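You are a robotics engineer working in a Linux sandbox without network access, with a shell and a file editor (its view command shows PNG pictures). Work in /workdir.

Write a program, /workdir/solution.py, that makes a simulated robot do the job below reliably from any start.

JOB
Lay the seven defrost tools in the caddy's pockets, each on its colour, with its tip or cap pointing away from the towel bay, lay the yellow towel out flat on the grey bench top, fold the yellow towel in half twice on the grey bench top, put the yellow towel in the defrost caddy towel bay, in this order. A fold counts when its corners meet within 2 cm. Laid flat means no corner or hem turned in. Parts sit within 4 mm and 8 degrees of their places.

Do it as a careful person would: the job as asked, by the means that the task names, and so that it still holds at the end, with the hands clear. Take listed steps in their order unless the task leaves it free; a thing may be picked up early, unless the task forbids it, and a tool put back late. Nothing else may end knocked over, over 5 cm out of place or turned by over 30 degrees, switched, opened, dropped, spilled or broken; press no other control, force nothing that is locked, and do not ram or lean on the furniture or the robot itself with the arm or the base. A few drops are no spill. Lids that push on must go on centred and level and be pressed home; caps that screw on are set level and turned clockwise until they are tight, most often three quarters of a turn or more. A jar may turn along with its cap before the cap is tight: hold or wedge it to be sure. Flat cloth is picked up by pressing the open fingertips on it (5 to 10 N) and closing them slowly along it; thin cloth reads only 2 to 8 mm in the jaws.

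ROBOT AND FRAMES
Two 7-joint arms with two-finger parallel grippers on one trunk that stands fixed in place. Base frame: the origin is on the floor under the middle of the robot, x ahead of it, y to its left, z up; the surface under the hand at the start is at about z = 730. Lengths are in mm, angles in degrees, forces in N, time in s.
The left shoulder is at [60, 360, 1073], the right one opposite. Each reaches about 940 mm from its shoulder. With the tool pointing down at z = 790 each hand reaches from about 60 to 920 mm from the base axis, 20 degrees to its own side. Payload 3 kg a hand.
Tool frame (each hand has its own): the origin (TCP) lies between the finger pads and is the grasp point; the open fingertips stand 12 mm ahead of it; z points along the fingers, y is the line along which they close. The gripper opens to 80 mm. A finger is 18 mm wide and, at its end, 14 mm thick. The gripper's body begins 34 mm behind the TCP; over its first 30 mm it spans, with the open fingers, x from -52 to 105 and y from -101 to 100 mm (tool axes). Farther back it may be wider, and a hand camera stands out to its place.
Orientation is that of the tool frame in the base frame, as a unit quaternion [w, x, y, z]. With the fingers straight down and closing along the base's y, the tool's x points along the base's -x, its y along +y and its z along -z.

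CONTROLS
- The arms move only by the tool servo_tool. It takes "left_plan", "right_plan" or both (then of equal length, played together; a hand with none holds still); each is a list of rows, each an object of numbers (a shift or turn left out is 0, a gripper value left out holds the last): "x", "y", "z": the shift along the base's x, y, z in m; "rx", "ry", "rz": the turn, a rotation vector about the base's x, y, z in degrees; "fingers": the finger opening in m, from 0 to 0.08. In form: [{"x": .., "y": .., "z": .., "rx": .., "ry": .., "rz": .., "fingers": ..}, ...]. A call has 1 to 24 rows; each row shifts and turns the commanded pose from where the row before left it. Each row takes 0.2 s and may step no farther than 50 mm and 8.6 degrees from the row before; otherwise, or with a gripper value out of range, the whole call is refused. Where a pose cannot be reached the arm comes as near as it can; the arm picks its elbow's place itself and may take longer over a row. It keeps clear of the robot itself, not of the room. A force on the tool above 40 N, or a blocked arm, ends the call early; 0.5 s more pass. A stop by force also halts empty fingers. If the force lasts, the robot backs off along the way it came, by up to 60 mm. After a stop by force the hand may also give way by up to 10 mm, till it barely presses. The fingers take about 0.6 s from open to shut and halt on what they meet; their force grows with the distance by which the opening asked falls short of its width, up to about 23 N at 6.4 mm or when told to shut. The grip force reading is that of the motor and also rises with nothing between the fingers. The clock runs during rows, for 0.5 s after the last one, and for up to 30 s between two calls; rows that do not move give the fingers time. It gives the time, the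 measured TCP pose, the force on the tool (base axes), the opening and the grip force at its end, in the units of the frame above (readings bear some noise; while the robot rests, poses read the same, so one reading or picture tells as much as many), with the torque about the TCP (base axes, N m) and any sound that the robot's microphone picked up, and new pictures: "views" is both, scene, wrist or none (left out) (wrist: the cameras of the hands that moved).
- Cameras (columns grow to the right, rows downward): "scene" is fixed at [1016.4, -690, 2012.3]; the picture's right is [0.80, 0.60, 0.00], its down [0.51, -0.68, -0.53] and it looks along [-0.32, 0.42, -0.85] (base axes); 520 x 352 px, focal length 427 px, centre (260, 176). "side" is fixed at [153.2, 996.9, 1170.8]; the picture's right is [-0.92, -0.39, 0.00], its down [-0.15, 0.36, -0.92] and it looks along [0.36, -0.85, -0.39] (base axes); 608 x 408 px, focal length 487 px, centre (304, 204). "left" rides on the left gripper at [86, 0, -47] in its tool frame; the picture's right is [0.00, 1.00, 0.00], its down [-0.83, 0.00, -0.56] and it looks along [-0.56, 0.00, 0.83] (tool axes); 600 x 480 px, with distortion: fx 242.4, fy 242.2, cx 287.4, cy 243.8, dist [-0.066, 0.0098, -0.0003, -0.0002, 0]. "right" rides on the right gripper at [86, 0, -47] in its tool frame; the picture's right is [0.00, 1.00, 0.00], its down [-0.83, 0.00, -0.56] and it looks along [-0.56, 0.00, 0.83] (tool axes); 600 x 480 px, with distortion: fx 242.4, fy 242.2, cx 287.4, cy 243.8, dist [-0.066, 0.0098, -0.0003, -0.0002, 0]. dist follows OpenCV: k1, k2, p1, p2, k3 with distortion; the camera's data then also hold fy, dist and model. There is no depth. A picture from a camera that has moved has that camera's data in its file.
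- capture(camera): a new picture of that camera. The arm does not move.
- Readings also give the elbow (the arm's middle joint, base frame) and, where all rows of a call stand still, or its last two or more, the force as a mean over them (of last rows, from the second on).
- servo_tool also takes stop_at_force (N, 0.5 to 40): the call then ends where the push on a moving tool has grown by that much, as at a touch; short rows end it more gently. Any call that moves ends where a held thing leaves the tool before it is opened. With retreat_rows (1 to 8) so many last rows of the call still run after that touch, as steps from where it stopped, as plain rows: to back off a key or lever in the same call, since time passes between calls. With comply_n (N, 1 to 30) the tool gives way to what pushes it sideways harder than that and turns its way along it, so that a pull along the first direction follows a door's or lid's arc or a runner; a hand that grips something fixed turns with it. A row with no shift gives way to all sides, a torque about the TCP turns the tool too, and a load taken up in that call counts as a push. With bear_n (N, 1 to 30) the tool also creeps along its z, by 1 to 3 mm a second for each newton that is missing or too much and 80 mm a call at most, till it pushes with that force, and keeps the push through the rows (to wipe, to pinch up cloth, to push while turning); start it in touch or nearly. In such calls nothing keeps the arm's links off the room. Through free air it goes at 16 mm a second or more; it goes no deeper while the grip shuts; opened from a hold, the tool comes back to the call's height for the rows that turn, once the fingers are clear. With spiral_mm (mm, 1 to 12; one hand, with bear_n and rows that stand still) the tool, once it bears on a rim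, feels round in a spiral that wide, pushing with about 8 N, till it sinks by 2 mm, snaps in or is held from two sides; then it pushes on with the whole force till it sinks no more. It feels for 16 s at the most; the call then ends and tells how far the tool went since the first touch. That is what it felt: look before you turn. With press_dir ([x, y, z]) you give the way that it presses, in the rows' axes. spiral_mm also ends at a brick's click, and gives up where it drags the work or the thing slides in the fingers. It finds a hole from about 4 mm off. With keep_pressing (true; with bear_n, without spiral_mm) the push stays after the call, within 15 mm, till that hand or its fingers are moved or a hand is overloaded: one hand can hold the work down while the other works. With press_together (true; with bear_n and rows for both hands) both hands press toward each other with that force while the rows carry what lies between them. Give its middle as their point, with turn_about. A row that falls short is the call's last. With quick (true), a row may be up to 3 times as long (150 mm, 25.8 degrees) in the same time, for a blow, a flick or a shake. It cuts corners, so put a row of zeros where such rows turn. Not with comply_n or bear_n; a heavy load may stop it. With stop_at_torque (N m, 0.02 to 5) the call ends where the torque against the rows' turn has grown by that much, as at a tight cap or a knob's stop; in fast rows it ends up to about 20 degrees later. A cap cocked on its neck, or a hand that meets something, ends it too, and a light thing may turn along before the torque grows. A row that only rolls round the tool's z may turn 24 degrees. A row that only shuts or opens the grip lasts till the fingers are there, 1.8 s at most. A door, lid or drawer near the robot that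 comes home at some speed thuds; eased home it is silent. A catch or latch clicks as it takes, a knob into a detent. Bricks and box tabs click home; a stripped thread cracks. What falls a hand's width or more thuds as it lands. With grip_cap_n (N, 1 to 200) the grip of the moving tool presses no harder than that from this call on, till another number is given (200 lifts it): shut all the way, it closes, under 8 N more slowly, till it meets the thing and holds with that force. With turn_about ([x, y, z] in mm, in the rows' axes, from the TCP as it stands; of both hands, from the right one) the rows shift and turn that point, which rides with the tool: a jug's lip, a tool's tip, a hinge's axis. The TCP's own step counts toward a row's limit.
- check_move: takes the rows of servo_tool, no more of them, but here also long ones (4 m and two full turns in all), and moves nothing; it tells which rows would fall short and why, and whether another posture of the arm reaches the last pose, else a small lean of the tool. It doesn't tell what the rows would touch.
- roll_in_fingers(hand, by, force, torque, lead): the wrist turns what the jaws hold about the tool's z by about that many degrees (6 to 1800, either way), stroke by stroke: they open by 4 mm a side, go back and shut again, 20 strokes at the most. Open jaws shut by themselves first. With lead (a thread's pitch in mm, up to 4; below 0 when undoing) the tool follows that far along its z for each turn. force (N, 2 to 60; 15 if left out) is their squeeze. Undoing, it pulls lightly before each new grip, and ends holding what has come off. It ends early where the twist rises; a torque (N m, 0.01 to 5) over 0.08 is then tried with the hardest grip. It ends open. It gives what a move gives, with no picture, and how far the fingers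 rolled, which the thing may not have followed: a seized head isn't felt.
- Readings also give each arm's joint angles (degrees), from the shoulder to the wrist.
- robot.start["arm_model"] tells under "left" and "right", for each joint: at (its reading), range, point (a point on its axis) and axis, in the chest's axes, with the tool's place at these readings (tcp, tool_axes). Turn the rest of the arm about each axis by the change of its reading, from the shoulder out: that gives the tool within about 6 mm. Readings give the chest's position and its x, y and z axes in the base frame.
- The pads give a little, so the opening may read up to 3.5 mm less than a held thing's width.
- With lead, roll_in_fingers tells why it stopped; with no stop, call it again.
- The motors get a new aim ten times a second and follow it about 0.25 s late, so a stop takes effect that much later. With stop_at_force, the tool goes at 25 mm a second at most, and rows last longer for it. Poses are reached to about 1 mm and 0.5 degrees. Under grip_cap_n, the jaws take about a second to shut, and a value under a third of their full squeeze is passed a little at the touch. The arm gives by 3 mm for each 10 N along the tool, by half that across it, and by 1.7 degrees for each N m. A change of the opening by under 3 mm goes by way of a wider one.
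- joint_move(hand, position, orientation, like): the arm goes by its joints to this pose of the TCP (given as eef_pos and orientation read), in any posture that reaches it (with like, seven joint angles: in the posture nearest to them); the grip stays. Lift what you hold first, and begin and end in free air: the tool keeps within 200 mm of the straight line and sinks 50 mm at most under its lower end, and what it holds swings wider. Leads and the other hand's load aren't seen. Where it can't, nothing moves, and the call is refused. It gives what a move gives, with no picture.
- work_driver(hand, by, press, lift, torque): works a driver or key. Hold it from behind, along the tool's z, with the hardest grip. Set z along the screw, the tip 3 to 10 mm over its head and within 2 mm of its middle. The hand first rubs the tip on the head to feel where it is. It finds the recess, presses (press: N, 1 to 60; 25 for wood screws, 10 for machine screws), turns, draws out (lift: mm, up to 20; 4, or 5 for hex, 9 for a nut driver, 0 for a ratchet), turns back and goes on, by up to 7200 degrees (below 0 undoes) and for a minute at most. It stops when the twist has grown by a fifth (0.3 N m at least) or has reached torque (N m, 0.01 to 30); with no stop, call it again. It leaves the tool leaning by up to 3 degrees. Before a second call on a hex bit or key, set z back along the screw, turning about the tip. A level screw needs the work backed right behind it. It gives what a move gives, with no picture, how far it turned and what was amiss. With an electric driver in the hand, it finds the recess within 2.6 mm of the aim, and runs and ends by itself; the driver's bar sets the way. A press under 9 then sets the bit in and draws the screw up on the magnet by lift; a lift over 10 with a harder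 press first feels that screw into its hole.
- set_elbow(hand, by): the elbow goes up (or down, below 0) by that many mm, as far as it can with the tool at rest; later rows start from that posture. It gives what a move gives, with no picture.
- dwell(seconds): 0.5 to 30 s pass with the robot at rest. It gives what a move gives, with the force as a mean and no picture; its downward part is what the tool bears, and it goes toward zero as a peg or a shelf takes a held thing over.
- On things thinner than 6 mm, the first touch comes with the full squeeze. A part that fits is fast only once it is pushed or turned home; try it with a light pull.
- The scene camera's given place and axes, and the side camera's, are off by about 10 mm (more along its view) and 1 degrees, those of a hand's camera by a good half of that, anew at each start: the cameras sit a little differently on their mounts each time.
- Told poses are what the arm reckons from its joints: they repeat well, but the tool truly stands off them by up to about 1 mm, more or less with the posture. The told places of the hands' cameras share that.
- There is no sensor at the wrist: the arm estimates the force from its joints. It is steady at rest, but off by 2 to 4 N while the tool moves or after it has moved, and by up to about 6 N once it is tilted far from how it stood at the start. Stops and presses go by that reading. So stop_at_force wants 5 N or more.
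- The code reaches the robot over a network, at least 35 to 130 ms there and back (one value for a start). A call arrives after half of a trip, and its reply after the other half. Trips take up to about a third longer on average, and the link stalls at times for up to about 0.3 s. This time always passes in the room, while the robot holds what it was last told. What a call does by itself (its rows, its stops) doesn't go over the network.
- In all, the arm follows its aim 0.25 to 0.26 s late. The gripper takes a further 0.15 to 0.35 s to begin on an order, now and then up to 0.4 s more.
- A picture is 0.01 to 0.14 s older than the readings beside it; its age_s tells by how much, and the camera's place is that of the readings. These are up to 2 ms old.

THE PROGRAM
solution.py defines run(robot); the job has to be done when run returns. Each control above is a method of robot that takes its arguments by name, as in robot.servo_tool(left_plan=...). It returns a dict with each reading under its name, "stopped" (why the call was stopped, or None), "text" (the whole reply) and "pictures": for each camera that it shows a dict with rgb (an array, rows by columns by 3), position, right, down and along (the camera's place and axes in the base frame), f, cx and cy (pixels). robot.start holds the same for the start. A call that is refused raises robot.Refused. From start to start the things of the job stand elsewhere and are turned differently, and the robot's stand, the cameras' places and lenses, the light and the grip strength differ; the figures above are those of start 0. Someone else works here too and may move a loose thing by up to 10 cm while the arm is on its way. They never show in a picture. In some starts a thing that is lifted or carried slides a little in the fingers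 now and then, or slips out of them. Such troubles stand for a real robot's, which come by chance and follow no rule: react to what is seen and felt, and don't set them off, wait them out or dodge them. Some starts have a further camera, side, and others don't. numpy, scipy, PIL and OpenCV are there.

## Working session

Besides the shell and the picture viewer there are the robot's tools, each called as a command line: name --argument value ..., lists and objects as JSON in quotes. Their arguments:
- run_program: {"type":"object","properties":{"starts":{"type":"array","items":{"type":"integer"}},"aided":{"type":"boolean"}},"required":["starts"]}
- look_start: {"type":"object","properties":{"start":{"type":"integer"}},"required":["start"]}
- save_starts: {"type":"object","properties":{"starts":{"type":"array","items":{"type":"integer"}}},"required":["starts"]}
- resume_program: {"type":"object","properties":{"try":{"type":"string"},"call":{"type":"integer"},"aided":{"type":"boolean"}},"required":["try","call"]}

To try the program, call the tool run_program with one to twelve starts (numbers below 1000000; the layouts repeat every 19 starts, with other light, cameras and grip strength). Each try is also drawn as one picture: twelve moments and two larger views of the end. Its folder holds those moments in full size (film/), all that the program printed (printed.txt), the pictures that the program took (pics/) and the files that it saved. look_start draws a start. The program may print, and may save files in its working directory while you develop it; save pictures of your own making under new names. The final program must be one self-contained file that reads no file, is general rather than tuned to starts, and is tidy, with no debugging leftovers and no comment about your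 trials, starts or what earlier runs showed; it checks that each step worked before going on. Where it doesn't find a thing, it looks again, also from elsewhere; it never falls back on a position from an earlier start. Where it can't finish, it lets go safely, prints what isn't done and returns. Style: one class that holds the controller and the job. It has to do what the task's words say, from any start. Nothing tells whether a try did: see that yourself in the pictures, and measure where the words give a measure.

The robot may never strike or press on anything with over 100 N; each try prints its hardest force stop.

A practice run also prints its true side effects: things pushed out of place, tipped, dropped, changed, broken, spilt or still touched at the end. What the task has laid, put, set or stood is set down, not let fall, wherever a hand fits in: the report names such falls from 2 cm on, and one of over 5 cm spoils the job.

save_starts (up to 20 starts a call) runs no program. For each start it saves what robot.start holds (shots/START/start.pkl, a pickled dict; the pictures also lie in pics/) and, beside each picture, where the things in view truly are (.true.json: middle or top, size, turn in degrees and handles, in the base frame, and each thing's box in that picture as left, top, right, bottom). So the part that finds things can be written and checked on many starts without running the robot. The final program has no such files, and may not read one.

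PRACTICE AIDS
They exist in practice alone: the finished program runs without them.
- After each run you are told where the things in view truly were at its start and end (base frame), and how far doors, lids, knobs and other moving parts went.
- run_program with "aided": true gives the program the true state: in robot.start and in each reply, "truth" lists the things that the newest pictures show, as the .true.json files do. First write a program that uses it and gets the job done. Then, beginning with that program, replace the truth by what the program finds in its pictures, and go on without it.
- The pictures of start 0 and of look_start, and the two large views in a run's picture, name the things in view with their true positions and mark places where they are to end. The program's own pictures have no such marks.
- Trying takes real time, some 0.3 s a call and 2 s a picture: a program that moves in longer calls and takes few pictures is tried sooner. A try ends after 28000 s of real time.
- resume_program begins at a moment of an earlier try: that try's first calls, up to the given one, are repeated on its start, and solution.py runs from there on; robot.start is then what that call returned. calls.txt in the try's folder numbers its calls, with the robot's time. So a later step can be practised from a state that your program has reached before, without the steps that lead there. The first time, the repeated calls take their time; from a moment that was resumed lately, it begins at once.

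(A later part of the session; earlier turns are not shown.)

```bash
cd /workdir; cat dev/cloth.py
```

```text
    # ----------------------------------------------------- seeing the towel

    def towel_outline(self, view, z):
        """The towel's outline on the bench, a point per mm, and whether all of it is in sight."""
        rgb = cv2.GaussianBlur(view["rgb"].astype(np.float32), (0, 0), 0.8)
        red, green, blue = rgb[..., 0], rgb[..., 1], rgb[..., 2]
        yellow = (np.minimum(red, 1.15 * green) - blue) / (np.maximum(red, green) + 14.0)
        yellow[green < 0.45 * red] = 0.0
        low, size, scale = np.array([150.0, -1150.0]), (1000.0, 1600.0), 1.5
        sight = self.from_above(view, self.unblocked(view), low, size, scale, z) > 250
        mask = (self.from_above(view, yellow, low, size, scale, z) > 0.36) & sight
        pockets = self.in_caddy([(30, -150), (185, -150), (185, 150), (30, 150)])
        mask = mask.astype(np.uint8)
        cv2.fillConvexPoly(mask, np.round((pockets - low)[:, ::-1] / scale).astype(np.int32), 0)
        mask = cv2.morphologyEx(mask, cv2.MORPH_CLOSE, np.ones((5, 5), np.uint8))
        contours, _ = cv2.findContours(mask, cv2.RETR_EXTERNAL, cv2.CHAIN_APPROX_NONE)
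        contour = max(contours, key=cv2.contourArea, default=None)
        if contour is None or cv2.contourArea(contour) * scale ** 2 < 5000.0:
            return None, False
        cells = contour[:, 0, ::-1]
        whole = bool(cv2.erode(sight.astype(np.uint8), np.ones((5, 5), np.uint8))[cells[:, 0], cells[:, 1]].all())
        points = low + cells * scale
        if cross2(points, np.roll(points, -1, 0)).sum() < 0:
            points = points[::-1]
        points = sum(np.roll(points, shift, 0) for shift in (-1, 0, 1)) / 3
        points = np.vstack([points, points[:1]])
        run = np.concatenate([[0.0], np.cumsum(np.linalg.norm(np.diff(points, axis=0), axis=1))])
        marks = np.arange(0.0, run[-1], 1.0)
        return np.column_stack([np.interp(marks, run, points[:, axis]) for axis in (0, 1)]), whole

    @staticmethod
    def corners_of(outline):
        """The outline's convex corners: place, the two legs, the angle and how far the legs run straight."""
        count = len(outline)
        before, after = np.roll(outline, 24, 0) - outline, np.roll(outline, -24, 0) - outline
        angles = np.degrees(np.arctan2(cross2(after, before), (after * before).sum(1))) % 360
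        corners = []
        for index in np.flatnonzero(angles < 132):
            if np.argmin(angles[(index + np.arange(-22, 23)) % count]) != 22:
                continue
            legs, bases, runs = [], [], []
            for way in (1, -1):
                points = outline[(index + way * np.arange(8, min(420, count // 2))) % count]
                near = points[:32]
                leg = np.linalg.svd(near - near.mean(0), full_matrices=False)[2][0]
                leg = leg * np.sign(leg @ (near[-1] - near[0]))
                astray = np.abs(cross2(leg, points - near.mean(0))) > 2.2 + 0.07 * np.arange(len(points))
                legs.append(leg)
                bases.append(near.mean(0))
                runs.append(8 + (int(np.argmax(astray)) if astray.any() else len(points)))
            place, sine, blunt = outline[index], cross2(legs[0], legs[1]), 20.0
            if sine > 0.3 and min(runs) > 38:
                meet = bases[0] + legs[0] * cross2(bases[1] - bases[0], legs[1]) / sine
                blunt = float(np.linalg.norm(meet - place))
            if blunt < 7.0:
                place = meet
            else:
                legs = [unit(outline[(index + way * 40) % count] - place) for way in (1, -1)]
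            angle = angle_between(*legs)
            corners.append({"at": place, "legs": legs, "runs": runs, "angle": angle, "inward": unit(legs[0] + legs[1]),
                            "square": bool(abs(angle - 90) < 13 and blunt < 7.0)})
        return corners

    def find_towel(self, expected, lowest=430.0, layers=1):
        """Looks at the towel from above until all of it is in sight; if it is not there, searches the bench."""
        places = [expected, (600.0, -350.0), (550.0, -700.0), (800.0, -400.0), (480.0, -50.0)]
        for place in places:
            height = lowest
            for _ in range(3):
                view = self.look("right", place, height)
                outline, whole = self.towel_outline(view, BENCH + CLOTH * layers)
                if outline is None:
                    break
                if whole:
                    area = cross2(outline, np.roll(outline, -1, 0)).sum() / 2
                    return {"outline": outline, "corners": self.corners_of(outline), "area": area, "view": view,
                            "centre": (outline.min(0) + outline.max(0)) / 2}
                place, height = (outline.min(0) + outline.max(0)) / 2, height + 50.0
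        raise Trouble("the towel was not found")

    @staticmethod
    def rectangle_of(towel):
        """The best rectangle round the towel: its corners, its sides (long first) and how far the outline falls inside."""
        outline = towel["outline"]
        box = cv2.boxPoints(cv2.minAreaRect(outline.astype(np.float32))).astype(float)
        sides = np.linalg.norm(box - np.roll(box, -1, 0), axis=1)[:2]
        corner_gap = max(np.linalg.norm(outline - corner, axis=1).min() for corner in box)
        inside = np.min([np.abs(cross2(unit(box[(k + 1) % 4] - box[k]), outline - box[k])) for k in range(4)], axis=0)
        return box, np.sort(sides)[::-1], max(corner_gap, inside.max())

    def is_flat(self, towel):
        _, sides, fault = self.rectangle_of(towel)
        square = sum(corner["square"] for corner in towel["corners"])
        return (square == 4 and fault < 14.0 and towel["area"] > 0.945 * TOWEL_LONG * TOWEL_SHORT
                and sides[0] > TOWEL_LONG - 12 and sides[1] > TOWEL_SHORT - 12)

    # --------------------------------------------------- handling the towel

    def cloth_area(self):
        """Where the towel is worked: x of the near edge, and y of the side toward the caddy."""
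        corners = self.in_caddy([(-175, -135), (175, -135)])
        return self.caddy[0] - 205.0, corners[:, 1].min() - 75.0

    def press(self, hands, newtons):
        for _ in range(5):
            self.servo(**{hand + "_plan": [{}] * 3 for hand in hands}, bear_n=newtons)
            if all(self.force(hand)[2] > newtons - 2.5 for hand in hands):
                return

    def pinch(self, grips, width, layers, newtons, roll=0.0):
        """Presses the open fingertips on the cloth and shuts them; returns the hands that got nothing.

        Each grip is (xy, yaw, inward); a roll lowers the finger that is on the outer side.
        """
        poses = {}
        for hand, (xy, yaw, inward) in grips.items():
            place = at(xy, BENCH + TIP + CLOTH * layers + 3.0)
            rotation = self.within_reach(hand, place, turn(np.cross(at(inward, 0.0), UP), roll) @ down(yaw), most=16.0)
            poses[hand] = (place - at(TIP * rotation[:2, 2], 0.0), rotation)
            self.hop(hand, poses[hand][0] + 40.0 * UP, rotation, clearance=150.0, fingers=width)
        self.follow({hand: [(place + 16.0 * UP, None)] for hand, (place, _) in poses.items()}, step=25.0)
        self.travel({hand: [pose] for hand, pose in poses.items()}, step=5.0, stop_at_force=8.0)
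        self.press(grips, newtons)
        rows = [{"fingers": width / 2000.0}, {"fingers": 0.0}]
        if self.servo(**{hand + "_plan": rows for hand in grips}, bear_n=newtons):
            self.servo(**{hand + "_plan": [{}, {"fingers": 0.0}] for hand in grips}, bear_n=newtons - 2.0)
        self.travel({hand: [(self.position(hand) + 14.0 * UP, None)] for hand in grips}, step=7.0, fingers=0.0, settle=1)
        return [hand for hand in grips if not 1.0 < self.opening(hand) < 30.0]

    def take(self, grips, width=46.0):
        """Pinches a single layer with each of these hands, trying again farther in where a hand got nothing."""
        missing = list(grips)
        for deeper, newtons in ((0.0, 8.0), (4.0, 9.0), (10.0, 10.0)):
            missing = self.pinch({hand: (xy + deeper * inward, yaw, inward) for hand, (xy, yaw, inward) in grips.items()
                                  if hand in missing}, width, 1, newtons)
            if not missing:
                return
        raise Trouble("the towel could not be pinched")

    def carry(self, paths, step=28.0, **options):
        """Moves hands that hold the cloth, leaning them where the reach needs it and keeping their bodies off the bench."""
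        def pose(hand, place, rotation):
            rotation = self.within_reach(hand, place, rotation)
            body = np.array([(x, y, -34.0) for x in (-52.0, 105.0) for y in (-100.0, 100.0)]) @ rotation[2]
            return at(place, max(place[2], BENCH + 8.0 - body.min())), rotation

        self.follow({hand: [pose(hand, *mark) for mark in path] for hand, path in paths.items()},
                    step=step, tolerance=40.0, **options)
        if any(self.opening(hand) < 1.0 for hand in paths):
            raise Trouble("the towel slipped from the fingers")

    def let_go(self, hands, width=50.0):
        self.set_fingers(hands, width)
        self.travel({hand: [(self.position(hand) + 30.0 * UP, None), (self.position(hand) + 120.0 * UP, None)]
                     for hand in hands}, step=40.0)

    def corner_grip(self, hand, corner, final, end):
        """A pinch astride the corner's bisector, and the yaw at which that bisector points along final."""
        yaw, change = heading(corner["inward"]), wrap(final - heading(corner["inward"]))
        low, high = WRIST_TURN[hand]
        swing = heading(end - SHOULDER[hand][:2]) - heading(corner["at"] - SHOULDER[hand][:2])

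        def room(option):
            first = self.wrist_turn(hand, corner["at"], option)
            last = first + change - swing
            return min(first - low, high - first, last - low, high - last)

        yaw = max((yaw, yaw + 180.0), key=room)
        return (corner["at"] + 35.0 * corner["inward"], yaw, corner["inward"]), yaw + change

    def can_pinch(self, hand, xy):
        near, _ = self.cloth_area()
        place = at(xy, BENCH + TIP)
        return (self.stretch(hand, place, self.within_reach(hand, place, down(), most=14.0)) <= REACH
                and np.linalg.norm(xy - SHOULDER[hand][:2]) > 250.0 and xy[0] > near - 5.0 and self.from_caddy(xy)[1] < -170.0)

    def can_take(self, hand, corner):
        return self.can_pinch(hand, corner["at"] + 30.0 * corner["inward"])

    def draw_out(self, towel, tip):
        """Hangs the towel from one point and lays it down lengthwise, so that its farthest corner trails."""
        near, side = self.cloth_area()
        x = max(near + 170.0, 480.0)
        if tip is None:
            outline = towel["outline"]
            cells = np.mgrid[outline[:, 0].min():outline[:, 0].max():8, outline[:, 1].min():outline[:, 1].max():8]
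            shape = outline.astype(np.float32)
            xy = max((cell for cell in cells.reshape(2, -1).T if self.can_pinch("right", cell)),
                     key=lambda cell: cv2.pointPolygonTest(shape, tuple(cell), True), default=towel["centre"])
            yaw = final = 0.0
            if self.pinch({"right": (xy, yaw, toward(90.0))}, 46.0, 6, 8.0):
                raise Trouble("the heap could not be pinched")
        else:
            grip, final = self.corner_grip("right", tip, -90.0, np.array([x, side]))
            yaw = grip[1]
            self.take({"right": grip})
        final = final if self.wrist_room("right", np.array([x, side]), final) > 0 else final + 30.0
        self.carry({"right": [(at(self.position("right"), BENCH + 220.0), down(yaw)),
                              (at((x, -760.0), BENCH + 510.0), down(final)),
                              (at((x, -830.0), BENCH + 500.0), down(final))]}, step=36.0, settle=3)
        self.carry({"right": [(at((x, -770.0), BENCH + 460.0), down(final)), (at((x, -370.0), BENCH + 230.0), down(final)),
                              (at((x, side - 60.0), BENCH + 45.0), down(final)),
                              (at((x, side - 30.0), BENCH + 28.0), down(final))]}, step=32.0)
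        self.let_go(["right"])
        return np.array([x, side - 250.0])

    def spread(self, grips, finals, lane, span, drop, start, end, width):
        """Takes the towel with both hands, stretches it between them and lays it down while they go from start to end."""
        lanes = {"left": lane, "right": lane - span}
        self.hop("right", at(grips["right"][0], BENCH + 150.0), down(grips["right"][1]), tolerance=60.0)
        self.take(grips, width)
        sign = np.sign(end - start)
        way = [(start, drop + 25.0), (start + sign * 60.0, drop - 10.0), (end - sign * 35.0, 36.0), (end, 19.0)]
        self.carry({hand: [(self.position(hand) + 90.0 * UP, down(grips[hand][1])),
                           (at((start, lanes[hand]), BENCH + drop + 60.0), down(finals[hand]))] for hand in HANDS},
                   settle=4)
        self.carry({hand: [(at((x, lanes[hand]), BENCH + z), down(finals[hand])) for x, z in way] for hand in HANDS},
                   step=24.0)
        self.let_go(HANDS)
        self.park("left")
        return np.array([end - sign * drop / 2, lane - span / 2])

    def spread_diagonal(self, pair):
        """Stretches the towel between two opposite corners, which leaves it doubled along that diagonal."""
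        near, side = self.cloth_area()
        start, grips, finals = max(near - 100.0, 270.0), {}, {}
        for hand, corner, final, y in zip(HANDS, pair, (-90.0, 90.0), (side - 25.0, side - 450.0)):
            grips[hand], finals[hand] = self.corner_grip(hand, corner, final, np.array([start + 170.0, y]))
        span = float(np.clip(np.linalg.norm(grips["left"][0] - grips["right"][0]), 420.0, 428.0))
        return self.spread(grips, finals, side - 25.0, span, 240.0, start, max(near + 240.0, start + 300.0), 46.0)

    def spread_hem(self, pair, away):
        """Hangs the towel from a long hem and lays it flat, going away from the robot or toward it."""
        near, side = self.cloth_area()
        line = unit(pair[1]["at"] - pair[0]["at"])
        inward = toward(heading(line) + (-90.0 if away else 90.0))
        grips, span = {}, TOWEL_LONG - 2.0 - 2 * HEM_GRIP[1]
        for hand, corner, along in zip(HANDS, pair, (line, -line)):
            depth = HEM_GRIP[0] if corner["square"] else 22.0
            grips[hand] = (corner["at"] + HEM_GRIP[1] * along + depth * inward, heading(along), inward)
            span -= 0.0 if corner["square"] else 6.0
        hem = max(near, 345.0)
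        start, end = (max(hem - 50.0, 300.0), hem + 271.0) if away else (hem + 345.0, hem + 25.0)
        return self.spread(grips, {"left": -90.0, "right": 90.0}, side - 45.0, span, TOWEL_SHORT - 20.0, start, end, 44.0)

    def corner_pairs(self, towel):
        """Pairs of corners that the left and the right hand can take together, with the distance between them."""
        tips = [corner for corner in towel["corners"] if corner["angle"] < 105]
        for first in tips:
            for second in tips:
                if (first["at"][1] - second["at"][1] > 220.0 and self.can_take("left", first)
                        and self.can_take("right", second)):
                    yield (first, second), float(np.linalg.norm(first["at"] - second["at"]))

    def long_hem(self, towel):
        """The pair of corners that most surely ends a long hem, and whether the towel lies toward the robot from it."""
        best = None
        for pair, distance in self.corner_pairs(towel):
            square = [corner for corner in pair if corner["square"]]
            if not square or not (340.0 if len(square) == 2 else 370.0) < distance < TOWEL_LONG + 14:
                continue
            line = unit(pair[1]["at"] - pair[0]["at"])
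            askew = [min(angle_between(leg, line * way) for leg in corner["legs"]) for corner, way in zip(pair, (1, -1))]
            if max(askew) > 25.0:
                continue
            score = 60.0 * len(square) - sum(askew) - 0.5 * abs(distance - TOWEL_LONG)
            if best is None or score > best[0]:
                best = (score, pair, cross2(line, towel["centre"] - pair[0]["at"]) < 0)
        return best and best[1:]

    def hem_contrast(self, towel, start, end):
        """How strongly the edge of a layer shows along about this line on the towel."""
        view, shape = towel["view"], towel["outline"].astype(np.float32)
        shade = np.log(view["rgb"][..., :2].astype(np.float32).sum(2) + 10.0)
        along, across = np.linspace(0.0, 1.0, 50)[:, None], np.arange(-26.0, 26.1, 1.0)
        normal = toward(heading(end - start) + 90.0)
        points = (start * (1 - along) + end * along)[:, None] + across[:, None] * normal
        pixels = self.project(view, np.dstack([points, np.full(points.shape[:2], BENCH + 2 * CLOTH)])).astype(np.float32)
        bends = np.diff(cv2.GaussianBlur(cv2.remap(shade, pixels[..., 0], pixels[..., 1], cv2.INTER_LINEAR), (3, 1), 0), 2)
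        bends *= np.array([[cv2.pointPolygonTest(shape, tuple(point), True) > 7.0 for point in row[1:-1]] for row in points])
        columns = range(4, bends.shape[1] - 4)
        lines = (np.round(np.linspace(first, last, 50)).astype(int) for first in columns for last in columns)
        return max(np.abs(bends[np.arange(50)[:, None], line[:, None] + np.arange(-4, 5)].mean(0)).sum() for line in lines)

    def upper_ear(self, towel):
        """Of a towel doubled along its diagonal toward the robot: the upper layer's corner and the ends of the fold."""
        outline, corners = towel["outline"], [corner["at"] for corner in towel["corners"]]
        if len(corners) < 3 or not 0.41 < towel["area"] / (TOWEL_LONG * TOWEL_SHORT) < 0.66:
            return None
        ends = max(((a, b) for a in corners for b in corners if a[1] >= b[1]), key=lambda e: np.linalg.norm(e[0] - e[1]))
        line = unit(ends[1] - ends[0])
        normal = toward(heading(line) - 90.0)
        depths = (outline - ends[0]) @ normal
        if np.linalg.norm(ends[1] - ends[0]) < 440.0 or normal[0] > -0.8 or depths.min() < -35.0 or depths.max() < 165.0:
            return None
        ears = []
        for tip, way in zip(ends, (1.0, -1.0)):
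            ideal = (ends[0] + ends[1]) / 2 + way * 70.0 * line + 240.0 * normal
            place = outline[np.argmin(np.linalg.norm(outline - ideal - 25.0 * normal, axis=1))]
            ear = min(towel["corners"], key=lambda corner: np.linalg.norm(corner["at"] - place))
            if not ear["square"] or np.linalg.norm(ear["at"] - place) > 25.0:
                ear = {"at": place, "inward": -normal}
            aim = (ideal + ear["at"]) / 2
            ears.append((self.hem_contrast(towel, aim + 0.3 * (tip - aim), aim + 0.65 * (tip - aim)), ear))
        ear = max(ears, key=lambda found: found[0])[1]
        return (ear, ends) if self.can_take("right", ear) else None

    def turn_over(self, ear, ends):
        """Opens the doubled towel like a book."""
        normal = toward(heading(ends[1] - ends[0]) + 90.0)
        yaw = heading(normal) + 90.0
        yaw -= 180.0 if self.wrist_room("right", ear["at"], yaw) < 25.0 else 0.0
        self.take({"right": (ear["at"] + 26.0 * ear["inward"], yaw, ear["inward"])}, 44.0)
        grip = self.position("right")[:2]
        depth = normal @ (ends[0] - grip)
        arch = [(0.12, 0.25), (0.45, 0.55), (1.0, 0.7), (1.5, 0.55), (1.88, 0.25), (2.08, 0.0)]
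        self.carry({"right": [(at(grip + ahead * depth * normal, BENCH + 26.0 + up * depth), down(yaw))
                              for ahead, up in arch]}, step=30.0)
        self.let_go(["right"])
        return (ends[0] + ends[1]) / 2

    def next_cloth_step(self, towel, done):
        """The step that should bring the towel nearer to lying flat, as its name and what it takes hold of."""
        share = towel["area"] / (TOWEL_LONG * TOWEL_SHORT)
        last = done[-1] if done else None
        hem = self.long_hem(towel) if share > 0.67 else None
        if hem and done[-3:] != ["hem"] * 3:
            return "hem", hem
        ear = self.upper_ear(towel) if last == "diagonal" or share > 0.5 else None
        if ear and done[-2:] != ["ear"] * 2:
            return "ear", ear
        pair, distance = max(self.corner_pairs(towel), key=lambda found: found[1], default=(None, 0.0))
        if distance > 455.0 and last != "diagonal" and (pair[1]["angle"] > 65.0 or share > 0.46):
            return "diagonal", (pair,)

        def promise(corner):
            if last == "diagonal":
                return -corner["at"][0]
            return -corner["at"][1] if last == "draw" else np.linalg.norm(corner["at"] - towel["centre"])

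        tips = [corner for corner in towel["corners"] if corner["angle"] < 115 and self.can_take("right", corner)]
        if done[-4:] == ["draw"] * 4 and len(done) % 2 == 0:
            tips = [corner for corner in tips if abs(corner["at"][1] - towel["centre"][1]) < 170.0]
        return "draw", (towel, max(tips, key=lambda corner: 100.0 * corner["square"] + promise(corner), default=None))

    def lay_flat(self, expected):
        """Works the towel open: drawn out by a corner, stretched along its diagonal, opened, and laid by a long hem."""
        steps = {"draw": self.draw_out, "diagonal": self.spread_diagonal, "ear": self.turn_over, "hem": self.spread_hem}
        done = []
        for _ in range(self.most):
            towel = self.find_towel(expected)
            if self.is_flat(towel) and self.lies_for_folding(towel):
                return towel
            name, arguments = self.next_cloth_step(towel, done)
            done.append(name)
            try:
                expected = steps[name](*arguments)
            except Trouble as trouble:
                print(f"while laying the towel out: {trouble}")
                self.put_cloth_down()
        raise Trouble("the towel could not be laid flat")

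    def lies_for_folding(self, towel):
        """Whether the towel's long hems run across in front of the robot, where both hands can take them."""
        corners = self.towel_corners(towel)
        near, side = self.cloth_area()
        hem = corners[0] - corners[1]
        return (np.linalg.norm(hem) > 350.0 and abs(heading(hem) - 90.0) < 10.0 and -35.0 < corners[0, 1] - side + 15.0 < 30.0
                and np.all(np.abs(corners[:2, 0] - max(near, 345.0) - 10.0) < 25.0))

    def put_cloth_down(self):
        """Lowers whatever cloth the hands still hold to the free bench and clears the hands."""
        near, side = self.cloth_area()
        holding = [hand for hand in HANDS if 1.0 < self.opening(hand) < 30.0]
        if holding:
            span = float(np.linalg.norm(self.position("left") - self.position("right"))) if len(holding) == 2 else 0.0
            lanes = {"left": side - 110.0, "right": side - (110.0 + min(span, 400.0) if span else 330.0)}
            self.travel({hand: [(at((near + 130.0, lanes[hand]), max(self.position(hand)[2], BENCH + 100.0)), None),
                                (at((near + 130.0, lanes[hand]), BENCH + 75.0), None)] for hand in holding}, step=25.0)
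        self.let_go(HANDS, 60.0)
        self.park("left")
```

```bash
cd /workdir; cat dev/fold.py; cat dev/e4.py; cat dev/e2.py; cat dev/e5.py; cat dev/init.py; cat dev/toolconst.py; cat dev/vs.py
```

```text
    # ---------------------------------------------------- folding the towel

    def towel_corners(self, towel):
        """The corners of a rectangular towel: near left, near right, far left, far right."""
        box, _, _ = self.rectangle_of(towel)
        found = [corner["at"] for corner in towel["corners"]]
        places = []
        for ideal in box:
            nearest = min(found, key=lambda place: np.linalg.norm(place - ideal), default=ideal)
            places.append(nearest if np.linalg.norm(nearest - ideal) < 25.0 else ideal)
        places.sort(key=lambda place: place[0])
        return np.array(sorted(places[:2], key=lambda place: -place[1]) + sorted(places[2:], key=lambda place: -place[1]))

    def corner_shift(self, hand, expected, layers):
        """How far a corner of the part that lies on the bench has been dragged, as this hand's camera sees it."""
        outline, _ = self.towel_outline(self.photograph(hand), BENCH + CLOTH * layers)
        shifts = [corner["at"] - expected for corner in ([] if outline is None else self.corners_of(outline))
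                  if abs(corner["angle"] - 90.0) < 25.0]
        shift = min(shifts, key=np.linalg.norm, default=None)
        return shift if shift is not None and np.linalg.norm(shift) < 45.0 else None

    def lay_over(self, targets, layers, drag):
        """Carries the held hem in a slack arch and lays it down. Each target is (xy, yaw, the corner that it meets)."""
        low = BENCH + TIP + 2 * layers * CLOTH + 5.0
        starts = {hand: self.position(hand)[:2] for hand in targets}
        yaws = {hand: heading(-self.rotation(hand)[:, 0]) for hand in targets}

        def arch(hand, end, marks):
            way, spin = end - starts[hand], wrap(targets[hand][1] - yaws[hand])
            return [(at(starts[hand] + ahead * way, low + up * np.linalg.norm(way)), down(yaws[hand] + spin * ahead))
                    for ahead, up in marks]

        ends = {hand: xy + drag * unit(starts[hand] - xy) for hand, (xy, _, _) in targets.items()}
        self.carry({hand: arch(hand, ends[hand], self.p["arch"][:4]) for hand in targets}, step=22.0, settle=1)
        for hand, (xy, _, corner) in targets.items():
            shift = self.corner_shift(hand, corner, layers)
            ends[hand] = ends[hand] if shift is None else xy + shift
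        self.carry({hand: arch(hand, ends[hand], self.p["arch"][4:]) for hand in targets}, step=18.0, settle=1)
        self.let_go(list(targets), 70.0)

    def fold_lengthwise(self, towel):
        """First fold: both hands lay the near hem on the far one."""
        corners = self.towel_corners(towel)
        grips, targets = {}, {}
        for index, hand in enumerate(HANDS):
            near, far = corners[index], corners[2 + index]
            way, along, far_along = unit(far - near), unit(corners[1 - index] - near), unit(corners[3 - index] - far)
            grips[hand] = (near + HEM_GRIP[0] * way + HEM_GRIP[1] * along, heading(along), way)
            targets[hand] = (far - self.p["b"] * way + HEM_GRIP[1] * far_along, heading(far_along), far)
        self.hop("right", at(grips["right"][0], BENCH + 150.0), down(grips["right"][1]), tolerance=60.0)
        self.take(grips, 44.0)
        self.lay_over(targets, 1, 14.0)
        self.park("left")
        return self.find_towel((corners.mean(0) + corners[2:].mean(0)) / 2, 300.0, 2)

    def fold_across(self, towel):
        """Second fold: the right hand lays the end that is farther from the caddy on the other."""
        corners = self.towel_corners(towel)
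        hem, far_hem = unit(corners[1] - corners[3]), unit(corners[0] - corners[2])
        inward, far_inward = toward(heading(hem) - 90.0), toward(heading(far_hem) + 90.0)
        grip = (corners[3] + 65.0 * hem + self.p["a2"] * inward, heading(-hem), inward)
        if self.pinch({"right": grip}, self.p["w2"], 2, 11.0, self.p["roll"]) or self.opening("right") < 6.5:
            raise Trouble("both layers could not be pinched")
        target = corners[2] + 65.0 * far_hem + self.p["b2"] * far_inward
        self.lay_over({"right": (target, heading(-far_hem), corners[2])}, 2, 20.0)
        return self.find_towel((corners.mean(0) + corners[[0, 2]].mean(0)) / 2, 260.0, 4)

    def put_in_bay(self, towel):
        """Lifts the folded towel by a ridge along its middle, lowers it into the bay and smooths the ridge out."""
        corners = self.towel_corners(towel)
        yaw = heading(corners[[1, 3]].mean(0) - corners[[0, 2]].mean(0))
        self.park("right")
        if self.pinch({"left": (corners.mean(0), yaw, toward(yaw + 90.0))}, 60.0, 4, 22.0) or self.opening("left") < 11.0:
            raise Trouble("the folded towel could not be pinched")
        bay, rotation = self.in_caddy(BAY_CENTRE), down(self.caddy[2] - 90.0)
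        self.carry({"left": [(at(self.position("left"), BENCH + 175.0), down(yaw)), (at(bay, BENCH + 175.0), rotation),
                             (at(bay, BAY_FLOOR + 90.0), rotation)]}, settle=1)
        self.carry({"left": [(at(bay, BAY_FLOOR + 32.0), rotation)]}, step=10.0)
        self.press(["left"], self.p["n3"])
        self.servo(left_plan=[{"fingers": opening} for opening in (0.03, 0.05, 0.07)], bear_n=self.p["n3"])
        self.let_go(["left"], 70.0)
from harness import *
from e3 import nextvar
def spread4(j):
    c=np.array(j.tw()[0]); return c.tolist(),(c.max(0)-c.min(0)).tolist()
def snap(j,tag):
    j.robot.capture(camera='scene'); j.say(tag,*spread4(j),j.position('left').round(),j.opening('left'))
def tr(j,t,axis='x',off=30.,w=60.,n=22.,tilt=0.,n3=0.,low=30.,hang=105.,pat=True):
    c=j.towel_corners(t); m=c.mean(0); snap(j,'before')
    along=unit(c[[0,2]].mean(0)-c[[1,3]].mean(0)); out=toward(heading(along)-90) if axis=='x' else along
    yaw=heading(out)-90; j.park('right')
    j.pinch({'left':(m-off*out,yaw,out)},w,4,n)
    bay=j.in_caddy(BAY_CENTRE); o=toward(j.caddy[2]+(0 if axis=='x' else 90)); R=down(heading(o)-90); Rt=turn(np.cross(at(o,0),UP),-tilt)@R
    half=75. if axis=='x' else 100.; end=bay-off*o; first=bay+(half-5)*o
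    j.carry({'left':[(at(j.position('left')[:2]+(half+off)*.3*out,BENCH+30+.6*hang),down(yaw)),(at(j.position('left')[:2]+(half+off)*.6*out,BENCH+hang+90),down(yaw)),(at(first,BENCH+hang+90),Rt)]},settle=2)
    snap(j,'hang'); j.move('right',at(bay+(-60,-330),BENCH+150),down(80.,-25.),tolerance=80.) if axis=='x' else None
    j.carry({'left':[(at(first,BAY_FLOOR+hang+12),Rt),(at(first+.55*(end-first),BAY_FLOOR+low+.5*(hang-low)),Rt)]},step=15.)
    j.tag='land'; j.photograph('right' if axis=='x' else 'left')
    j.carry({'left':[(at(end,BAY_FLOOR+low+8),Rt),(at(end,BAY_FLOOR+low),R)]},step=15.)
    snap(j,'down')
    if n3:
        j.press(['left'],n3); j.servo(left_plan=[{'fingers':x} for x in (.03,.05,.07)],bear_n=n3)
    j.let_go(['left'],70.); snap(j,'let'); j.tag='bay'; j.look('left',bay,260.)
def go(robot,run,V,e=(570.,-100.)):
    j=Dev(robot); j.recall(run); v=nextvar(V); log('VARIANT',v)
    guard(lambda:tr(j,j.find_towel(e,300.,4),**v))
from harness import *
def go(robot):
    j=Dev(robot); j.most=9
    def f():
        j.calibrate(); b=j.robot.truth['defrost caddy towel bay']; log('true caddy',b['top'][0]+72,b['top'][1])
        t=j.lay_flat((680.,-380.)); j.say('FLAT')
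        t=j.fold_lengthwise(t); j.say('ONCE'); t=j.fold_across(t); j.say('FOLDED'); j.put_in_bay(t); j.tag='bay'; j.look('left',j.in_caddy((-72,0)),260.); j.say('BAY',j.tw())
    guard(f)
from harness import *
def rpy(R): return Rotation.from_matrix(R).as_euler('ZYX',degrees=True)
class Tool(Dev):
    maxgoes=30; goes=0
    def err(s,n,pose=None):
        pose=pose or s.tools.get(n); t=s.robot.truth.get(n)
        if pose is None or t is None: return 'NONE'
        c=pose[0]+pose[1][:,2]*t['size'][2]/2; y=rpy(pose[1])
        bad=np.linalg.norm(c-t['centre'])>6 or t['tilt']<60 and abs(wrap(y[0]-t['yaw']-90))>8 or abs(angle_between(pose[1][:,2],UP)-t['tilt'])>14
        return '%s %s dy %.0f p %.0f r %.0f T%d'%('BAD' if bad else 'ok',c-t['centre'],wrap(y[0]-t['yaw']-90),y[1],y[2],t['tilt'])
    def survey(s,names,*a):
        s.tag='survey'; super().survey(names,*a)
        s.say('  survey',[(n,s.err(n)) for n in names if s.err(n)[:2]!='ok'])
    def inspect(s,n):
        s.goes+=1
        if s.goes>s.maxgoes: raise KeyboardInterrupt
        s.tag='ins '+n; v=super().inspect(n); e=s.err(n); s.note=[n.split()[-1],'at',s.tools[n][0].astype(int),e if e[:2]!='ok' else e.split()[-1]]; s.tag='hover '+n
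        if s.is_home(n): s.say('HOME',*s.note)
        return v
    def plan_grip(s,*a): s.g=super().plan_grip(*a); return s.g
    def grip_tool(s,n,v):
        try: st=super().grip_tool(n,v)
        except Trouble: s.say('MISS',*s.note,s.g['choice'][0].__name__,s.g['choice'][1],'room %.1f'%s.g['room'],s.opening('left')); raise
        s.say(st.__name__,*s.note,'room %.1f got %.1f'%(s.g['room'],s.opening('left'))); return st
    def see_in_hand(s,n):
        s.tag='held '+n; held=s.held['left']; super().see_in_hand(n); h=s.held['left']; e=s.err(n,s.held_pose('left'))
        if h is held or e[:2]!='ok': s.say('  held','KEPT' if h is held else '',h[0]-held[0],e)
    def check_pockets(s):
        s.tag='check'; super().check_pockets(); b=s.robot.truth['defrost caddy towel bay']['top']; out=[]
        for n in SHAPES:
            t=s.robot.truth[n]; d=np.array(t['centre'])-(b[0]+72+POCKETS[n][0],b[1]+POCKETS[n][1],746+t['size'][2]/2)
            if not s.is_home(n) or np.linalg.norm(d)>3.2 or abs(t['yaw']+90)>4 or t['tilt']>4: out.append((n,s.is_home(n),s.err(n),d,t['yaw']+90))
        s.say('CHECK',out)
    def free_hands(s,n): s.say('  free',list(s.held)); super().free_hands(n)
def go(robot,most=13):
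    j=Tool(robot); j.maxgoes=most
    def f():
        j.calibrate()
        try: j.pack_tools()
        except KeyboardInterrupt: pass
        j.say('DONE',[n for n in SHAPES if not j.is_home(n)])
    guard(f)
        self.tools = {}  # the last known pose of each tool
        self.held = {}  # for a hand that holds a tool, the tool's pose in it
        self.misses = 0  # grips in a row that came to nothing

# The caddy, in its own frame: x runs from the towel bay to the pockets.
RIM, POCKET_FLOOR, POCKET_MARGIN = 754.0, 746.7, 2.6
BAY_CENTRE, BAY_SIZE, BAY_FLOOR = (-72.0, 0.0), (190.0, 252.0), 734.0
SPARE_SPOT = (-90.0, -225.0, 0.0)  # on the free bench beside the bay
# Each pocket's centre, the length and width of its coloured floor, and that colour.
POCKETS = {
    "seal wax stick": (99.5, -114.8, 80.0, 24.0, (235, 125, 40)),
    "probe thermometer": (99.5, -71.4, 110.0, 28.0, (215, 35, 45)),
    "door wedge": (63.5, -29.0, 50.0, 22.0, (25, 75, 220)),
    "drain bung": (130.5, -29.0, 60.0, 22.0, (18, 20, 28)),
    "de-icer spray": (99.5, 16.6, 100.0, 34.0, (225, 228, 235)),
    "seal brush": (99.5, 60.3, 120.0, 18.0, (25, 150, 70)),
    "frost scraper": (99.5, 106.7, 120.0, 40.0, (240, 220, 60)),
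}
"""vs.py 'glob' 'filter-expr on list V' cols scale [crop]"""
import sys,pickle,cv2,numpy as np,glob
sys.path.insert(0,'/workdir/dev')
from mont import mont
def load(f):
    d=pickle.load(open(f,'rb')); d['rgb']=cv2.imdecode(d['rgb'],1); d['k']=int(f[-7:-4]); return d
if __name__=='__main__':
    cols=int(sys.argv[3]); sc=float(sys.argv[4]); crop=eval(sys.argv[5]) if len(sys.argv)>5 else None; ims=[]
    for r in sorted(glob.glob(sys.argv[1])):
        V=sorted(glob.glob(r+'/v/*.pkl')); T=lambda tag:[f for f in V if tag in pickle.load(open(f,'rb'))['tag']]
        sel=eval(sys.argv[2])
        for f in sel:
            d=load(f); im=np.ascontiguousarray(d['rgb'][:,:,::-1])
            if crop: im=np.ascontiguousarray(im[crop[1]:crop[3],crop[0]:crop[2]])
            cv2.putText(im,f"{r.split('start')[-1]}:{d['k']} {d['tag']}",(3,int(12/sc)),0,.4/sc,(0,255,255),max(1,int(1/sc))); ims.append(im)
        if len(glob.glob(sys.argv[1]))>1:
            while len(ims)%cols: ims.append(np.zeros((8,8,3),np.uint8))
    mont(ims,cols,'/workdir/dev/m1.png',sc)
```

```bash
cd /workdir; cat dev/tools.py
```

```text
    # ----------------------------------------------- keeping track of the tools

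    def survey(self, names, dismissed=()):
        """Looks over the bench, first beside the caddy, till these tools are found elsewhere than at dismissed places."""
        for name in names:
            self.tools.pop(name, None)
        for side in (290.0, 0.0, 470.0, -290.0):
            views = [self.look("left", self.in_caddy((x, side + y)), 270.0, self.caddy[2], ahead=14.0)
                     for x, y in ((-120.0, -80.0), (50.0, -80.0), (50.0, 70.0), (-120.0, 70.0))]
            for name in SOUGHT:
                if name in names and name not in self.tools:
                    pose = self.find_tool(views, name, self.in_caddy((0.0, side)) - (290.0, 260.0), (600.0, 520.0), dismissed)
                    if pose is not None:
                        self.tools[name] = pose
            if all(name in self.tools for name in names):
                return

    def look_closely(self, target, height):
        """A picture of the left camera from above a place, with the hand facing away from its shoulder."""
        line = target[:2] - SHOULDER["left"][:2]
        target = SHOULDER["left"][:2] + unit(line) * np.clip(np.linalg.norm(line), 235.0, 820.0)
        return self.look("left", target, height, heading(line), ahead=14.0)

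    def inspect(self, name):
        """Finds a tool's exact pose from close views, with two more of its flanks if it is not upright; returns the views."""
        dismissed = []
        for height in (175.0, 195.0, 215.0):
            if name in self.tools:
                place = self.tools[name][0][:2]
                aside = toward(heading(place - SHOULDER["left"][:2]) + 90.0) * 70.0
                aside *= 1.0 if aside @ (self.position("left")[:2] - place) > 0 else -1.0
                views = [self.look_closely(place + way * aside, height) for way in (1.0, -1.0)]
                pose = self.find_tool(views, name, place - 150.0, (300.0, 300.0))
                if pose is not None and pose[1][2, 2] < 0.7:
                    aside = toward(heading(pose[1][:, 0]) + 90.0) * 95.0
                    views += [self.look_closely(pose[0][:2] + way * aside, height) for way in (1.0, -1.0)]
                    pose = self.find_tool(views, name, place - 150.0, (300.0, 300.0))
                if pose is not None:
                    self.tools[name] = pose
                    self.follow_neighbours(views, name)
                    if np.linalg.norm(pose[0][:2] - place) < 45.0:
                        return views
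                    continue
                dismissed.append(place)
            self.survey([name], dismissed)
        raise Trouble(f"the {name} was not found")

    def follow_neighbours(self, views, name):
        """Brings the poses of the loose tools near this one up to date."""
        for other, pose in list(self.tools.items()):
            if other != name and np.linalg.norm(pose[0] - self.tools[name][0]) < 110.0 and not self.is_home(other):
                pose, share = self.fit_tool(views, other, pose)
                if share < 0.45:
                    pose = self.find_tool(views, other, self.tools[name][0][:2] - 150.0, (300.0, 300.0))
                self.tools[other] = pose or self.tools[other]

    def home(self, name):
        """The pose of a tool that lies in its pocket."""
        return self.in_caddy((*POCKETS[name][:2], POCKET_FLOOR - BENCH)), turn("z", self.caddy[2])

    def is_home(self, name):
        if name not in self.tools:
            return False
        pose, home = self.tools[name], self.home(name)
        x, y, z = (pose[0] - home[0]) @ home[1]
        return (np.hypot(x, y) < 4.2 and abs(z) < 3.4 and angle_between(pose[1][:, 0], home[1][:, 0]) < 5.0
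                and angle_between(pose[1][:, 2], UP) < 7.0)

    def check_pockets(self):
        """Looks along the row of pockets at how the tools lie that were put there; one that does not show counts as lost."""
        sides = (140.0, 47.0, -47.0, -140.0)
        views = [self.look("left", self.in_caddy((95.0, side)), 180.0, self.caddy[2], ahead=14.0) for side in sides]
        for name in filter(self.is_home, SHAPES):
            near = [view for view, side in zip(views, sides) if abs(side - POCKETS[name][1]) < 115.0]
            pose, share = self.fit_tool(near, name, self.home(name), (6.0, 4.0, 3.0, 2.0), (4.0, 4.0, 3.0, 4.0, 3.0, 3.0))
            self.tools[name] = pose if share > 0.33 else (pose[0] + 8.0 * UP, pose[1])

    # ------------------------------------------------------ gripping a tool

    def obstacles(self, name):
        """Points on the edges of the other tools and of the caddy."""
        shares = np.linspace(0.0, 1.0, 30)[:, None, None]
        rim = self.in_caddy([(x, y, RIM - BENCH) for x, y in ((-175, -135), (175, -135), (175, 135), (-175, 135))])
        fine = np.linspace(0.0, 1.0, 100)[:, None, None]
        points = [(rim * fine + np.roll(rim, 1, 0) * (1 - fine)).reshape(-1, 3)]
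        for other, (place, rotation) in self.tools.items():
            if other != name:
                for _, corners in SHAPES[other]:
                    first, second = np.triu_indices(len(corners), 1)
                    points.append((corners[first] * shares + corners[second] * (1 - shares)).reshape(-1, 3) @ rotation.T + place)
        points = np.vstack(points)
        return points[np.linalg.norm(points - self.tools[name][0], axis=1) < 190.0]

    @staticmethod
    def finger_room(points, place, rotation, opening):
        """The least distance between these points and the fingers or the hand's body at this pose and opening."""
        x, y, z = ((points - place) @ rotation).T
        outer = opening / 2 + 14.0 + 0.58 * np.clip(-1.0 - z, 0.0, 25.0)
        finger = np.max([np.abs(x) - 9.0, np.abs(y) - outer, opening / 2 - 4.0 - np.abs(y), 2.0 * (z - TIP)], axis=0)
        body = np.max([x - 105.0, -52.0 - x, np.abs(y) - 101.0, z + 34.0], axis=0)
        return float(np.minimum(finger, body).min(initial=50.0))

    @staticmethod
    def side_up(rotation):
        """A turn about the tool's length by a multiple of 90 degrees that leaves its z pointing most nearly up."""
        return max((turn("x", roll) for roll in (0, 90, 180, 270)), key=lambda roll: (rotation @ roll)[2, 2])

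    def grip_point(self, name, rotation, along):
        """Where on a tool the fingertips meet, and its width there; with no place along it, it is gripped by its ends."""
        roll = self.side_up(rotation)
        if along is None:
            across = (np.array([0.0, 0.0, 7.0]) @ roll)[1]
            return (roll @ (0.0, across, (CORNERS[name] @ roll)[:, 2].min() + 5.0),
                    np.ptp((CORNERS[name] @ rotation.T)[:, :2] @ unit(rotation[:2, 0])))
        part = next(corners for _, corners in SHAPES[name] if corners[:, 0].min() <= along <= corners[:, 0].max()) @ roll
        low, high = part.min(0), part.max(0)
        return roll @ (along, (low[1] + high[1]) / 2, low[2] + 5.0), high[1] - low[1]

    def grip_choices(self, name, rotation):
        """The grips that bring a tool on, best first: the step that follows, the hand's yaw to the tool, its pitch, the places."""
        half, by_ends = CORNERS[name][:, 0].max(), [(None, 0.0)]
        aside = [(self.put_aside, yaw, 0.0, GRIPS[name]) for yaw in (0.0, 180.0)]
        if name not in HANDOVER:
            aside += [(self.put_aside, yaw, 0.0, by_ends) for yaw in (90.0, -90.0)]
        if rotation[2, 2] > 0.7:
            return [(self.put_in_pocket, 0.0, 0.0, GRIPS[name])] + aside[1:]
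        if name in HANDOVER:
            return [(self.hand_over, 0.0, -10.0, [(11.0 - half, 0.0)])] + aside
        return [(self.tip_over, -90.0 if self.side_up(rotation)[2, 1] > 0.5 else 90.0, -12.0, by_ends)] + aside

    def plan_grip(self, name, choice):
        """The roomiest grip of this kind on a tool."""
        _, yaw, pitch, places = choice
        place, rotation = self.tools[name]
        slope = np.clip(np.degrees(np.arcsin(rotation[2, 0])), -14.0, 14.0) * (places[0][0] is not None)
        frame = turn("z", heading(rotation[:, 0])) @ turn("y", -slope)
        points, grips = self.obstacles(name), []
        for along, cost in places:
            point, width = self.grip_point(name, rotation, along)
            tips, hand = place + rotation @ point, frame @ down(yaw, pitch)
            floor = RIM if self.over_pockets(tips) else BENCH + 1.0
            for height in (TIP, TIP + 35.0):
                hand = self.within_reach("left", tips + height * UP, hand, most=20.0)
            for spare in (min(22.0, 80.0 - width), 16.0, 11.0, 7.0, 4.0):
                drop = (width / 2 + spare / 2 + 14.0) * abs(hand[2, 1]) + 9.0 * abs(hand[2, 0])
                tcp = at(tips, max(tips[2], floor + 1.0 + drop)) - TIP * hand[:, 2]
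                room = min(self.finger_room(points, tcp, hand, width + spare), spare / 2 - 0.5)
                grips.append({"score": min(room, 5.0) + 0.1 * room - cost, "room": room, "pose": (tcp, hand), "point": point,
                              "opening": width + spare, "width": width, "choice": choice})
        return max(grips, key=lambda grip: grip["score"])

    def ranked_grips(self, name):
        """The grips that the wrist can turn to: first the best that has room for the fingers, or else the roomiest."""
        grips = [self.plan_grip(name, choice) for choice in self.grip_choices(name, self.tools[name][1])]
        grips = [grip for grip in grips if self.wrist_room("left", grip["pose"][0], heading(-grip["pose"][1][:, 0])) > 0]
        return sorted(grips, key=lambda grip: -min(grip["room"], 2.0) - (grip["choice"][0] != self.put_aside))

    def grip_tool(self, name, views):
        """Takes a tool that these views show with the left hand, differently after misses; returns the step that follows."""
        grips = self.ranked_grips(name)
        grip = grips[self.misses // 2 % len(grips)]
        self.misses += 1
        place, rotation = grip["pose"]
        self.hop("left", place - 48.0 * rotation[:, 2], rotation, clearance=105.0, fingers=80.0, settle=1)
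        view = self.photograph("left")
        pose, _ = self.fit_tool(views + [view], name, self.tools[name], (4.0, 3.0, 2.0))
        if self.fit_tool([view], name, pose, (3.0,), spread=(1.0,) * 6)[1] > 0.3:
            self.tools[name] = pose
        elif self.misses % 2:
            raise Trouble("it is not where it was seen")
        grip = self.plan_grip(name, grip["choice"])
        place, rotation = grip["pose"]
        self.move("left", place - 31.0 * rotation[:, 2], rotation, fingers=grip["opening"], settle=3)
        if self.travel({"left": [(place, rotation)]}, step=5.0, stop_at_force=9.0):
            if np.linalg.norm(self.position("left") - place) > 9.0:
                raise Trouble("the fingers met something beside it")
            self.travel({"left": [(self.position("left") + 1.5 * UP, None)]})
        self.shut_on("left", grip["width"], self.tools[name], grip["point"])
        self.misses = 0
        self.travel({"left": [(self.position("left") + 15.0 * UP, None)]}, step=8.0)
        return grip["choice"][0]

    def shut_on(self, hand, width, pose, point):
        """Shuts the fingers on this point of a tool, which squares and centres it, and notes its pose in the hand."""
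        self.set_fingers([hand], 0.0)
        if not -7.0 < self.opening(hand) - width < 5.0:
            raise Trouble("it was not gripped squarely")
        rotation = self.rotation(hand).T @ pose[1]
        across = max((sign * axis for axis in rotation.T for sign in (1, -1)), key=lambda axis: axis[1])
        square = turn(np.cross(across, (0.0, 1.0, 0.0)), angle_between(across, (0.0, 1.0, 0.0)))
        middle = square @ self.rotation(hand).T @ (pose[0] + pose[1] @ point - self.position(hand)) * (1.0, 0.0, 1.0)
        self.held[hand] = middle - square @ rotation @ point, square @ rotation

    def held_pose(self, hand):
        """The pose of the tool that a hand holds, in the base frame."""
        place, rotation = self.held[hand]
        return self.position(hand) + self.rotation(hand) @ place, self.rotation(hand) @ rotation

    def holds_tool(self, hand):
        return hand in self.held and self.opening(hand) > 5.0 and self.state[hand + "_grasp_force"] > 8.0

    def see_in_hand(self, name):
        """Corrects the tool's pose in the left hand by what the camera sees now."""
        view = self.photograph("left")
        if not self.holds_tool("left"):
            raise Trouble("it slipped from the fingers")
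        place, rotation = self.held_pose("left")
        fits = [self.fit_tool([view], name, (place + shift * rotation[:, 0], rotation), (12.0, 8.0, 5.0, 3.0, 2.0),
                              spread=(6.0, 0.6, 1.5, 0.7, 2.5, 0.7)) for shift in (0.0, -8.0, 8.0)]
        pose, share = max(fits, key=lambda fit: fit[1] + 0.03 * (fit is fits[0]))
        if share > 0.3:
            self.held["left"] = (pose[0] - view["tcp"]) @ view["tool"], view["tool"].T @ pose[1]

    # ------------------------------------------------------- placing a tool

    def hand_for(self, hand, pose):
        """The hand's pose that brings the tool in it to this pose."""
        rotation = pose[1] @ self.held[hand][1].T
        return pose[0] - rotation @ self.held[hand][0], rotation

    def lower_and_release(self, hand, place, rotation, slack=5.0):
        """Lowers what the hand holds till it is there or touches, opens by the slack and rises."""
        self.move(hand, place + 12.0 * UP, rotation, step=22.0, settle=1)
        self.travel({hand: [(place, rotation)]}, step=4.0, stop_at_force=7.0)
        self.set_fingers([hand], min(self.opening(hand) + slack, 80.0))
        del self.held[hand]
        self.travel({hand: [(self.position(hand) - 24.0 * rotation[:, 2], None)]}, step=8.0)

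    def put_in_pocket(self, name):
        """Carries a held tool to its pocket and lays it in."""
        home = self.home(name)
        place, rotation = self.hand_for("left", home)
        self.hop("left", place + home[1] @ (0.0, 60.0, 50.0), rotation, clearance=88.0, settle=1)
        self.see_in_hand(name)
        place, rotation = self.hand_for("left", home)
        lowest = (place + TIP * rotation[:, 2])[2] - 9.0 * abs(rotation[2, 0]) - 28.0 * abs(rotation[2, 1])
        place = place + max(0.5, RIM + 1.0 - lowest) * UP
        self.move("left", place + 40.0 * UP, rotation)
        self.lower_and_release("left", place, rotation)
        self.tools[name] = home

    def set_down(self, hand, name, rotation, spot):
        """Sets a held tool down, turned like this, with its middle over a spot (x, y, height) of the caddy's frame."""
        spot = self.in_caddy(spot)
        pose = at(spot - rotation @ self.middle_of(name), spot[2] + 0.5 - (CORNERS[name] @ rotation[2]).min()), rotation
        place, rotation = self.hand_for(hand, pose)
        self.hop(hand, place + 45.0 * UP, rotation, clearance=95.0)
        self.lower_and_release(hand, place, rotation, 16.0)
        self.tools[name] = pose

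    def put_aside(self, name):
        """Sets a held tool down in the empty towel bay, turned so that the best grip can be had on it there."""
        bay, roll = self.in_caddy(BAY_CENTRE), self.side_up(self.held_pose("left")[1])
        next_yaw, this_yaw = self.grip_choices(name, roll.T)[0][1], heading(-(roll.T @ self.held["left"][1].T)[:, 0])
        yaw = max((0.0, -45.0, 45.0, -90.0, 90.0, -135.0, 135.0, 180.0),
                  key=lambda yaw: min(40.0, *(self.wrist_room("left", bay, yaw + hand) for hand in (this_yaw, next_yaw))))
        self.set_down("left", name, turn("z", yaw) @ roll.T, (*BAY_CENTRE, BAY_FLOOR - BENCH))

    def tip_over(self, name):
        """Rights a short tool that is held by its ends: it is set down in the bay on an edge, well past its balance."""
        self.set_down("left", name, down(self.caddy[2], 44.0) @ self.held["left"][1],
                      (BAY_CENTRE[0] - 15.0, BAY_CENTRE[1], BAY_FLOOR - BENCH))

    def hand_over(self, name):
        """Turns a long tool by a quarter: the right hand takes it over from another side and sets it down by the caddy."""
        in_hand = self.held["left"][1]
        lean = 45.0 if (down(-90.0) @ in_hand)[0, 2] < 0 else -45.0
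        pose = self.in_caddy((-40.0, -170.0, 225.0)), turn("y", lean) @ down(-90.0, -10.0) @ in_hand
        self.hop("left", *self.hand_for("left", pose), clearance=200.0, settle=1)
        pose = self.held_pose("left")
        roll = self.side_up(turn("y", lean) @ pose[1])
        point, width = self.grip_point(name, roll.T, HANDOVER[name])
        rotation = pose[1] @ roll @ down(180.0, -10.0)
        place = pose[0] + pose[1] @ point - TIP * rotation[:, 2]
        try:
            self.move("right", place - 60.0 * rotation[:, 2] - (0.0, 70.0, 0.0), rotation, fingers=width + 24.0)
            self.move("right", place - 45.0 * rotation[:, 2], rotation, step=25.0)
            self.move("right", place, rotation, step=8.0, stop_at_force=12.0, tolerance=5.0)
            self.shut_on("right", width, pose, point)
        except Trouble:
            self.back_off("right")
            self.park("right")
            raise
        self.back_off("left")
        self.park("left")
        self.set_down("right", name, turn("z", self.caddy[2] - 90.0) @ roll.T, SPARE_SPOT)
        self.park("right")

    def back_off(self, hand):
        """Opens a hand a little and draws it back the way that it points."""
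        self.set_fingers([hand], min(self.opening(hand) + 20.0, 80.0))
        self.held.pop(hand, None)
        self.travel({hand: [(self.position(hand) - 50.0 * self.rotation(hand)[:, 2], None)]}, step=15.0)

    def free_hands(self, name):
        """After trouble: sets down a tool that is still held, notes where one fell, and lifts the hands clear."""
        for hand in list(self.held):
            self.tools[name] = self.held_pose(hand)
            with suppress(Trouble):
                if self.holds_tool(hand) and hand == "left":
                    self.put_aside(name)
                elif self.holds_tool(hand):
                    self.set_down(hand, name, down(90.0) @ self.held[hand][1], SPARE_SPOT)
        self.held = {}
        for hand in HANDS:
            place = self.position(hand)
            if place[2] < BENCH + 60.0:
                self.set_fingers([hand], min(self.opening(hand) + 8.0, 80.0))
                self.travel({hand: [(at(place, BENCH + 75.0), None)]}, step=10.0)
        self.park("right")

    def hindrance(self, name):
        """Ranks the loose tools: first those that are lost or in the way, then those that can go straight to their pockets."""
        if name not in self.tools:
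            return -2
        x, y, z = self.from_caddy(self.tools[name][0])
        if z > 40.0 or -250.0 < x < 200.0 and -320.0 < y < 132.0:
            return -1
        return 2 * (self.tools[name][1][2, 2] < 0.7) + (self.ranked_grips(name)[0]["room"] < 3.0)

    def pack_tools(self):
        """Lays all tools in their pockets, each by as many steps as it needs, and checks them there."""
        self.survey(SHAPES)
        effort, checked = dict.fromkeys(SHAPES, 0), True
        while True:
            loose = [name for name in SHAPES if not self.is_home(name) and effort[name] < 18]
            if not loose and checked:
                return
            if not loose:
                self.check_pockets()
                checked = True
                continue
            name = min(loose, key=lambda name: self.hindrance(name) + 5 * (effort[name] // 8))
            effort[name] += 1
            try:
                views = self.inspect(name)
                if not self.is_home(name):
                    checked = False
                    self.grip_tool(name, views)(name)
            except Trouble as trouble:
                print(f"With the {name}: {trouble}.")
                effort[name] += 8 * (name not in self.tools)
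                self.free_hands(name)
```

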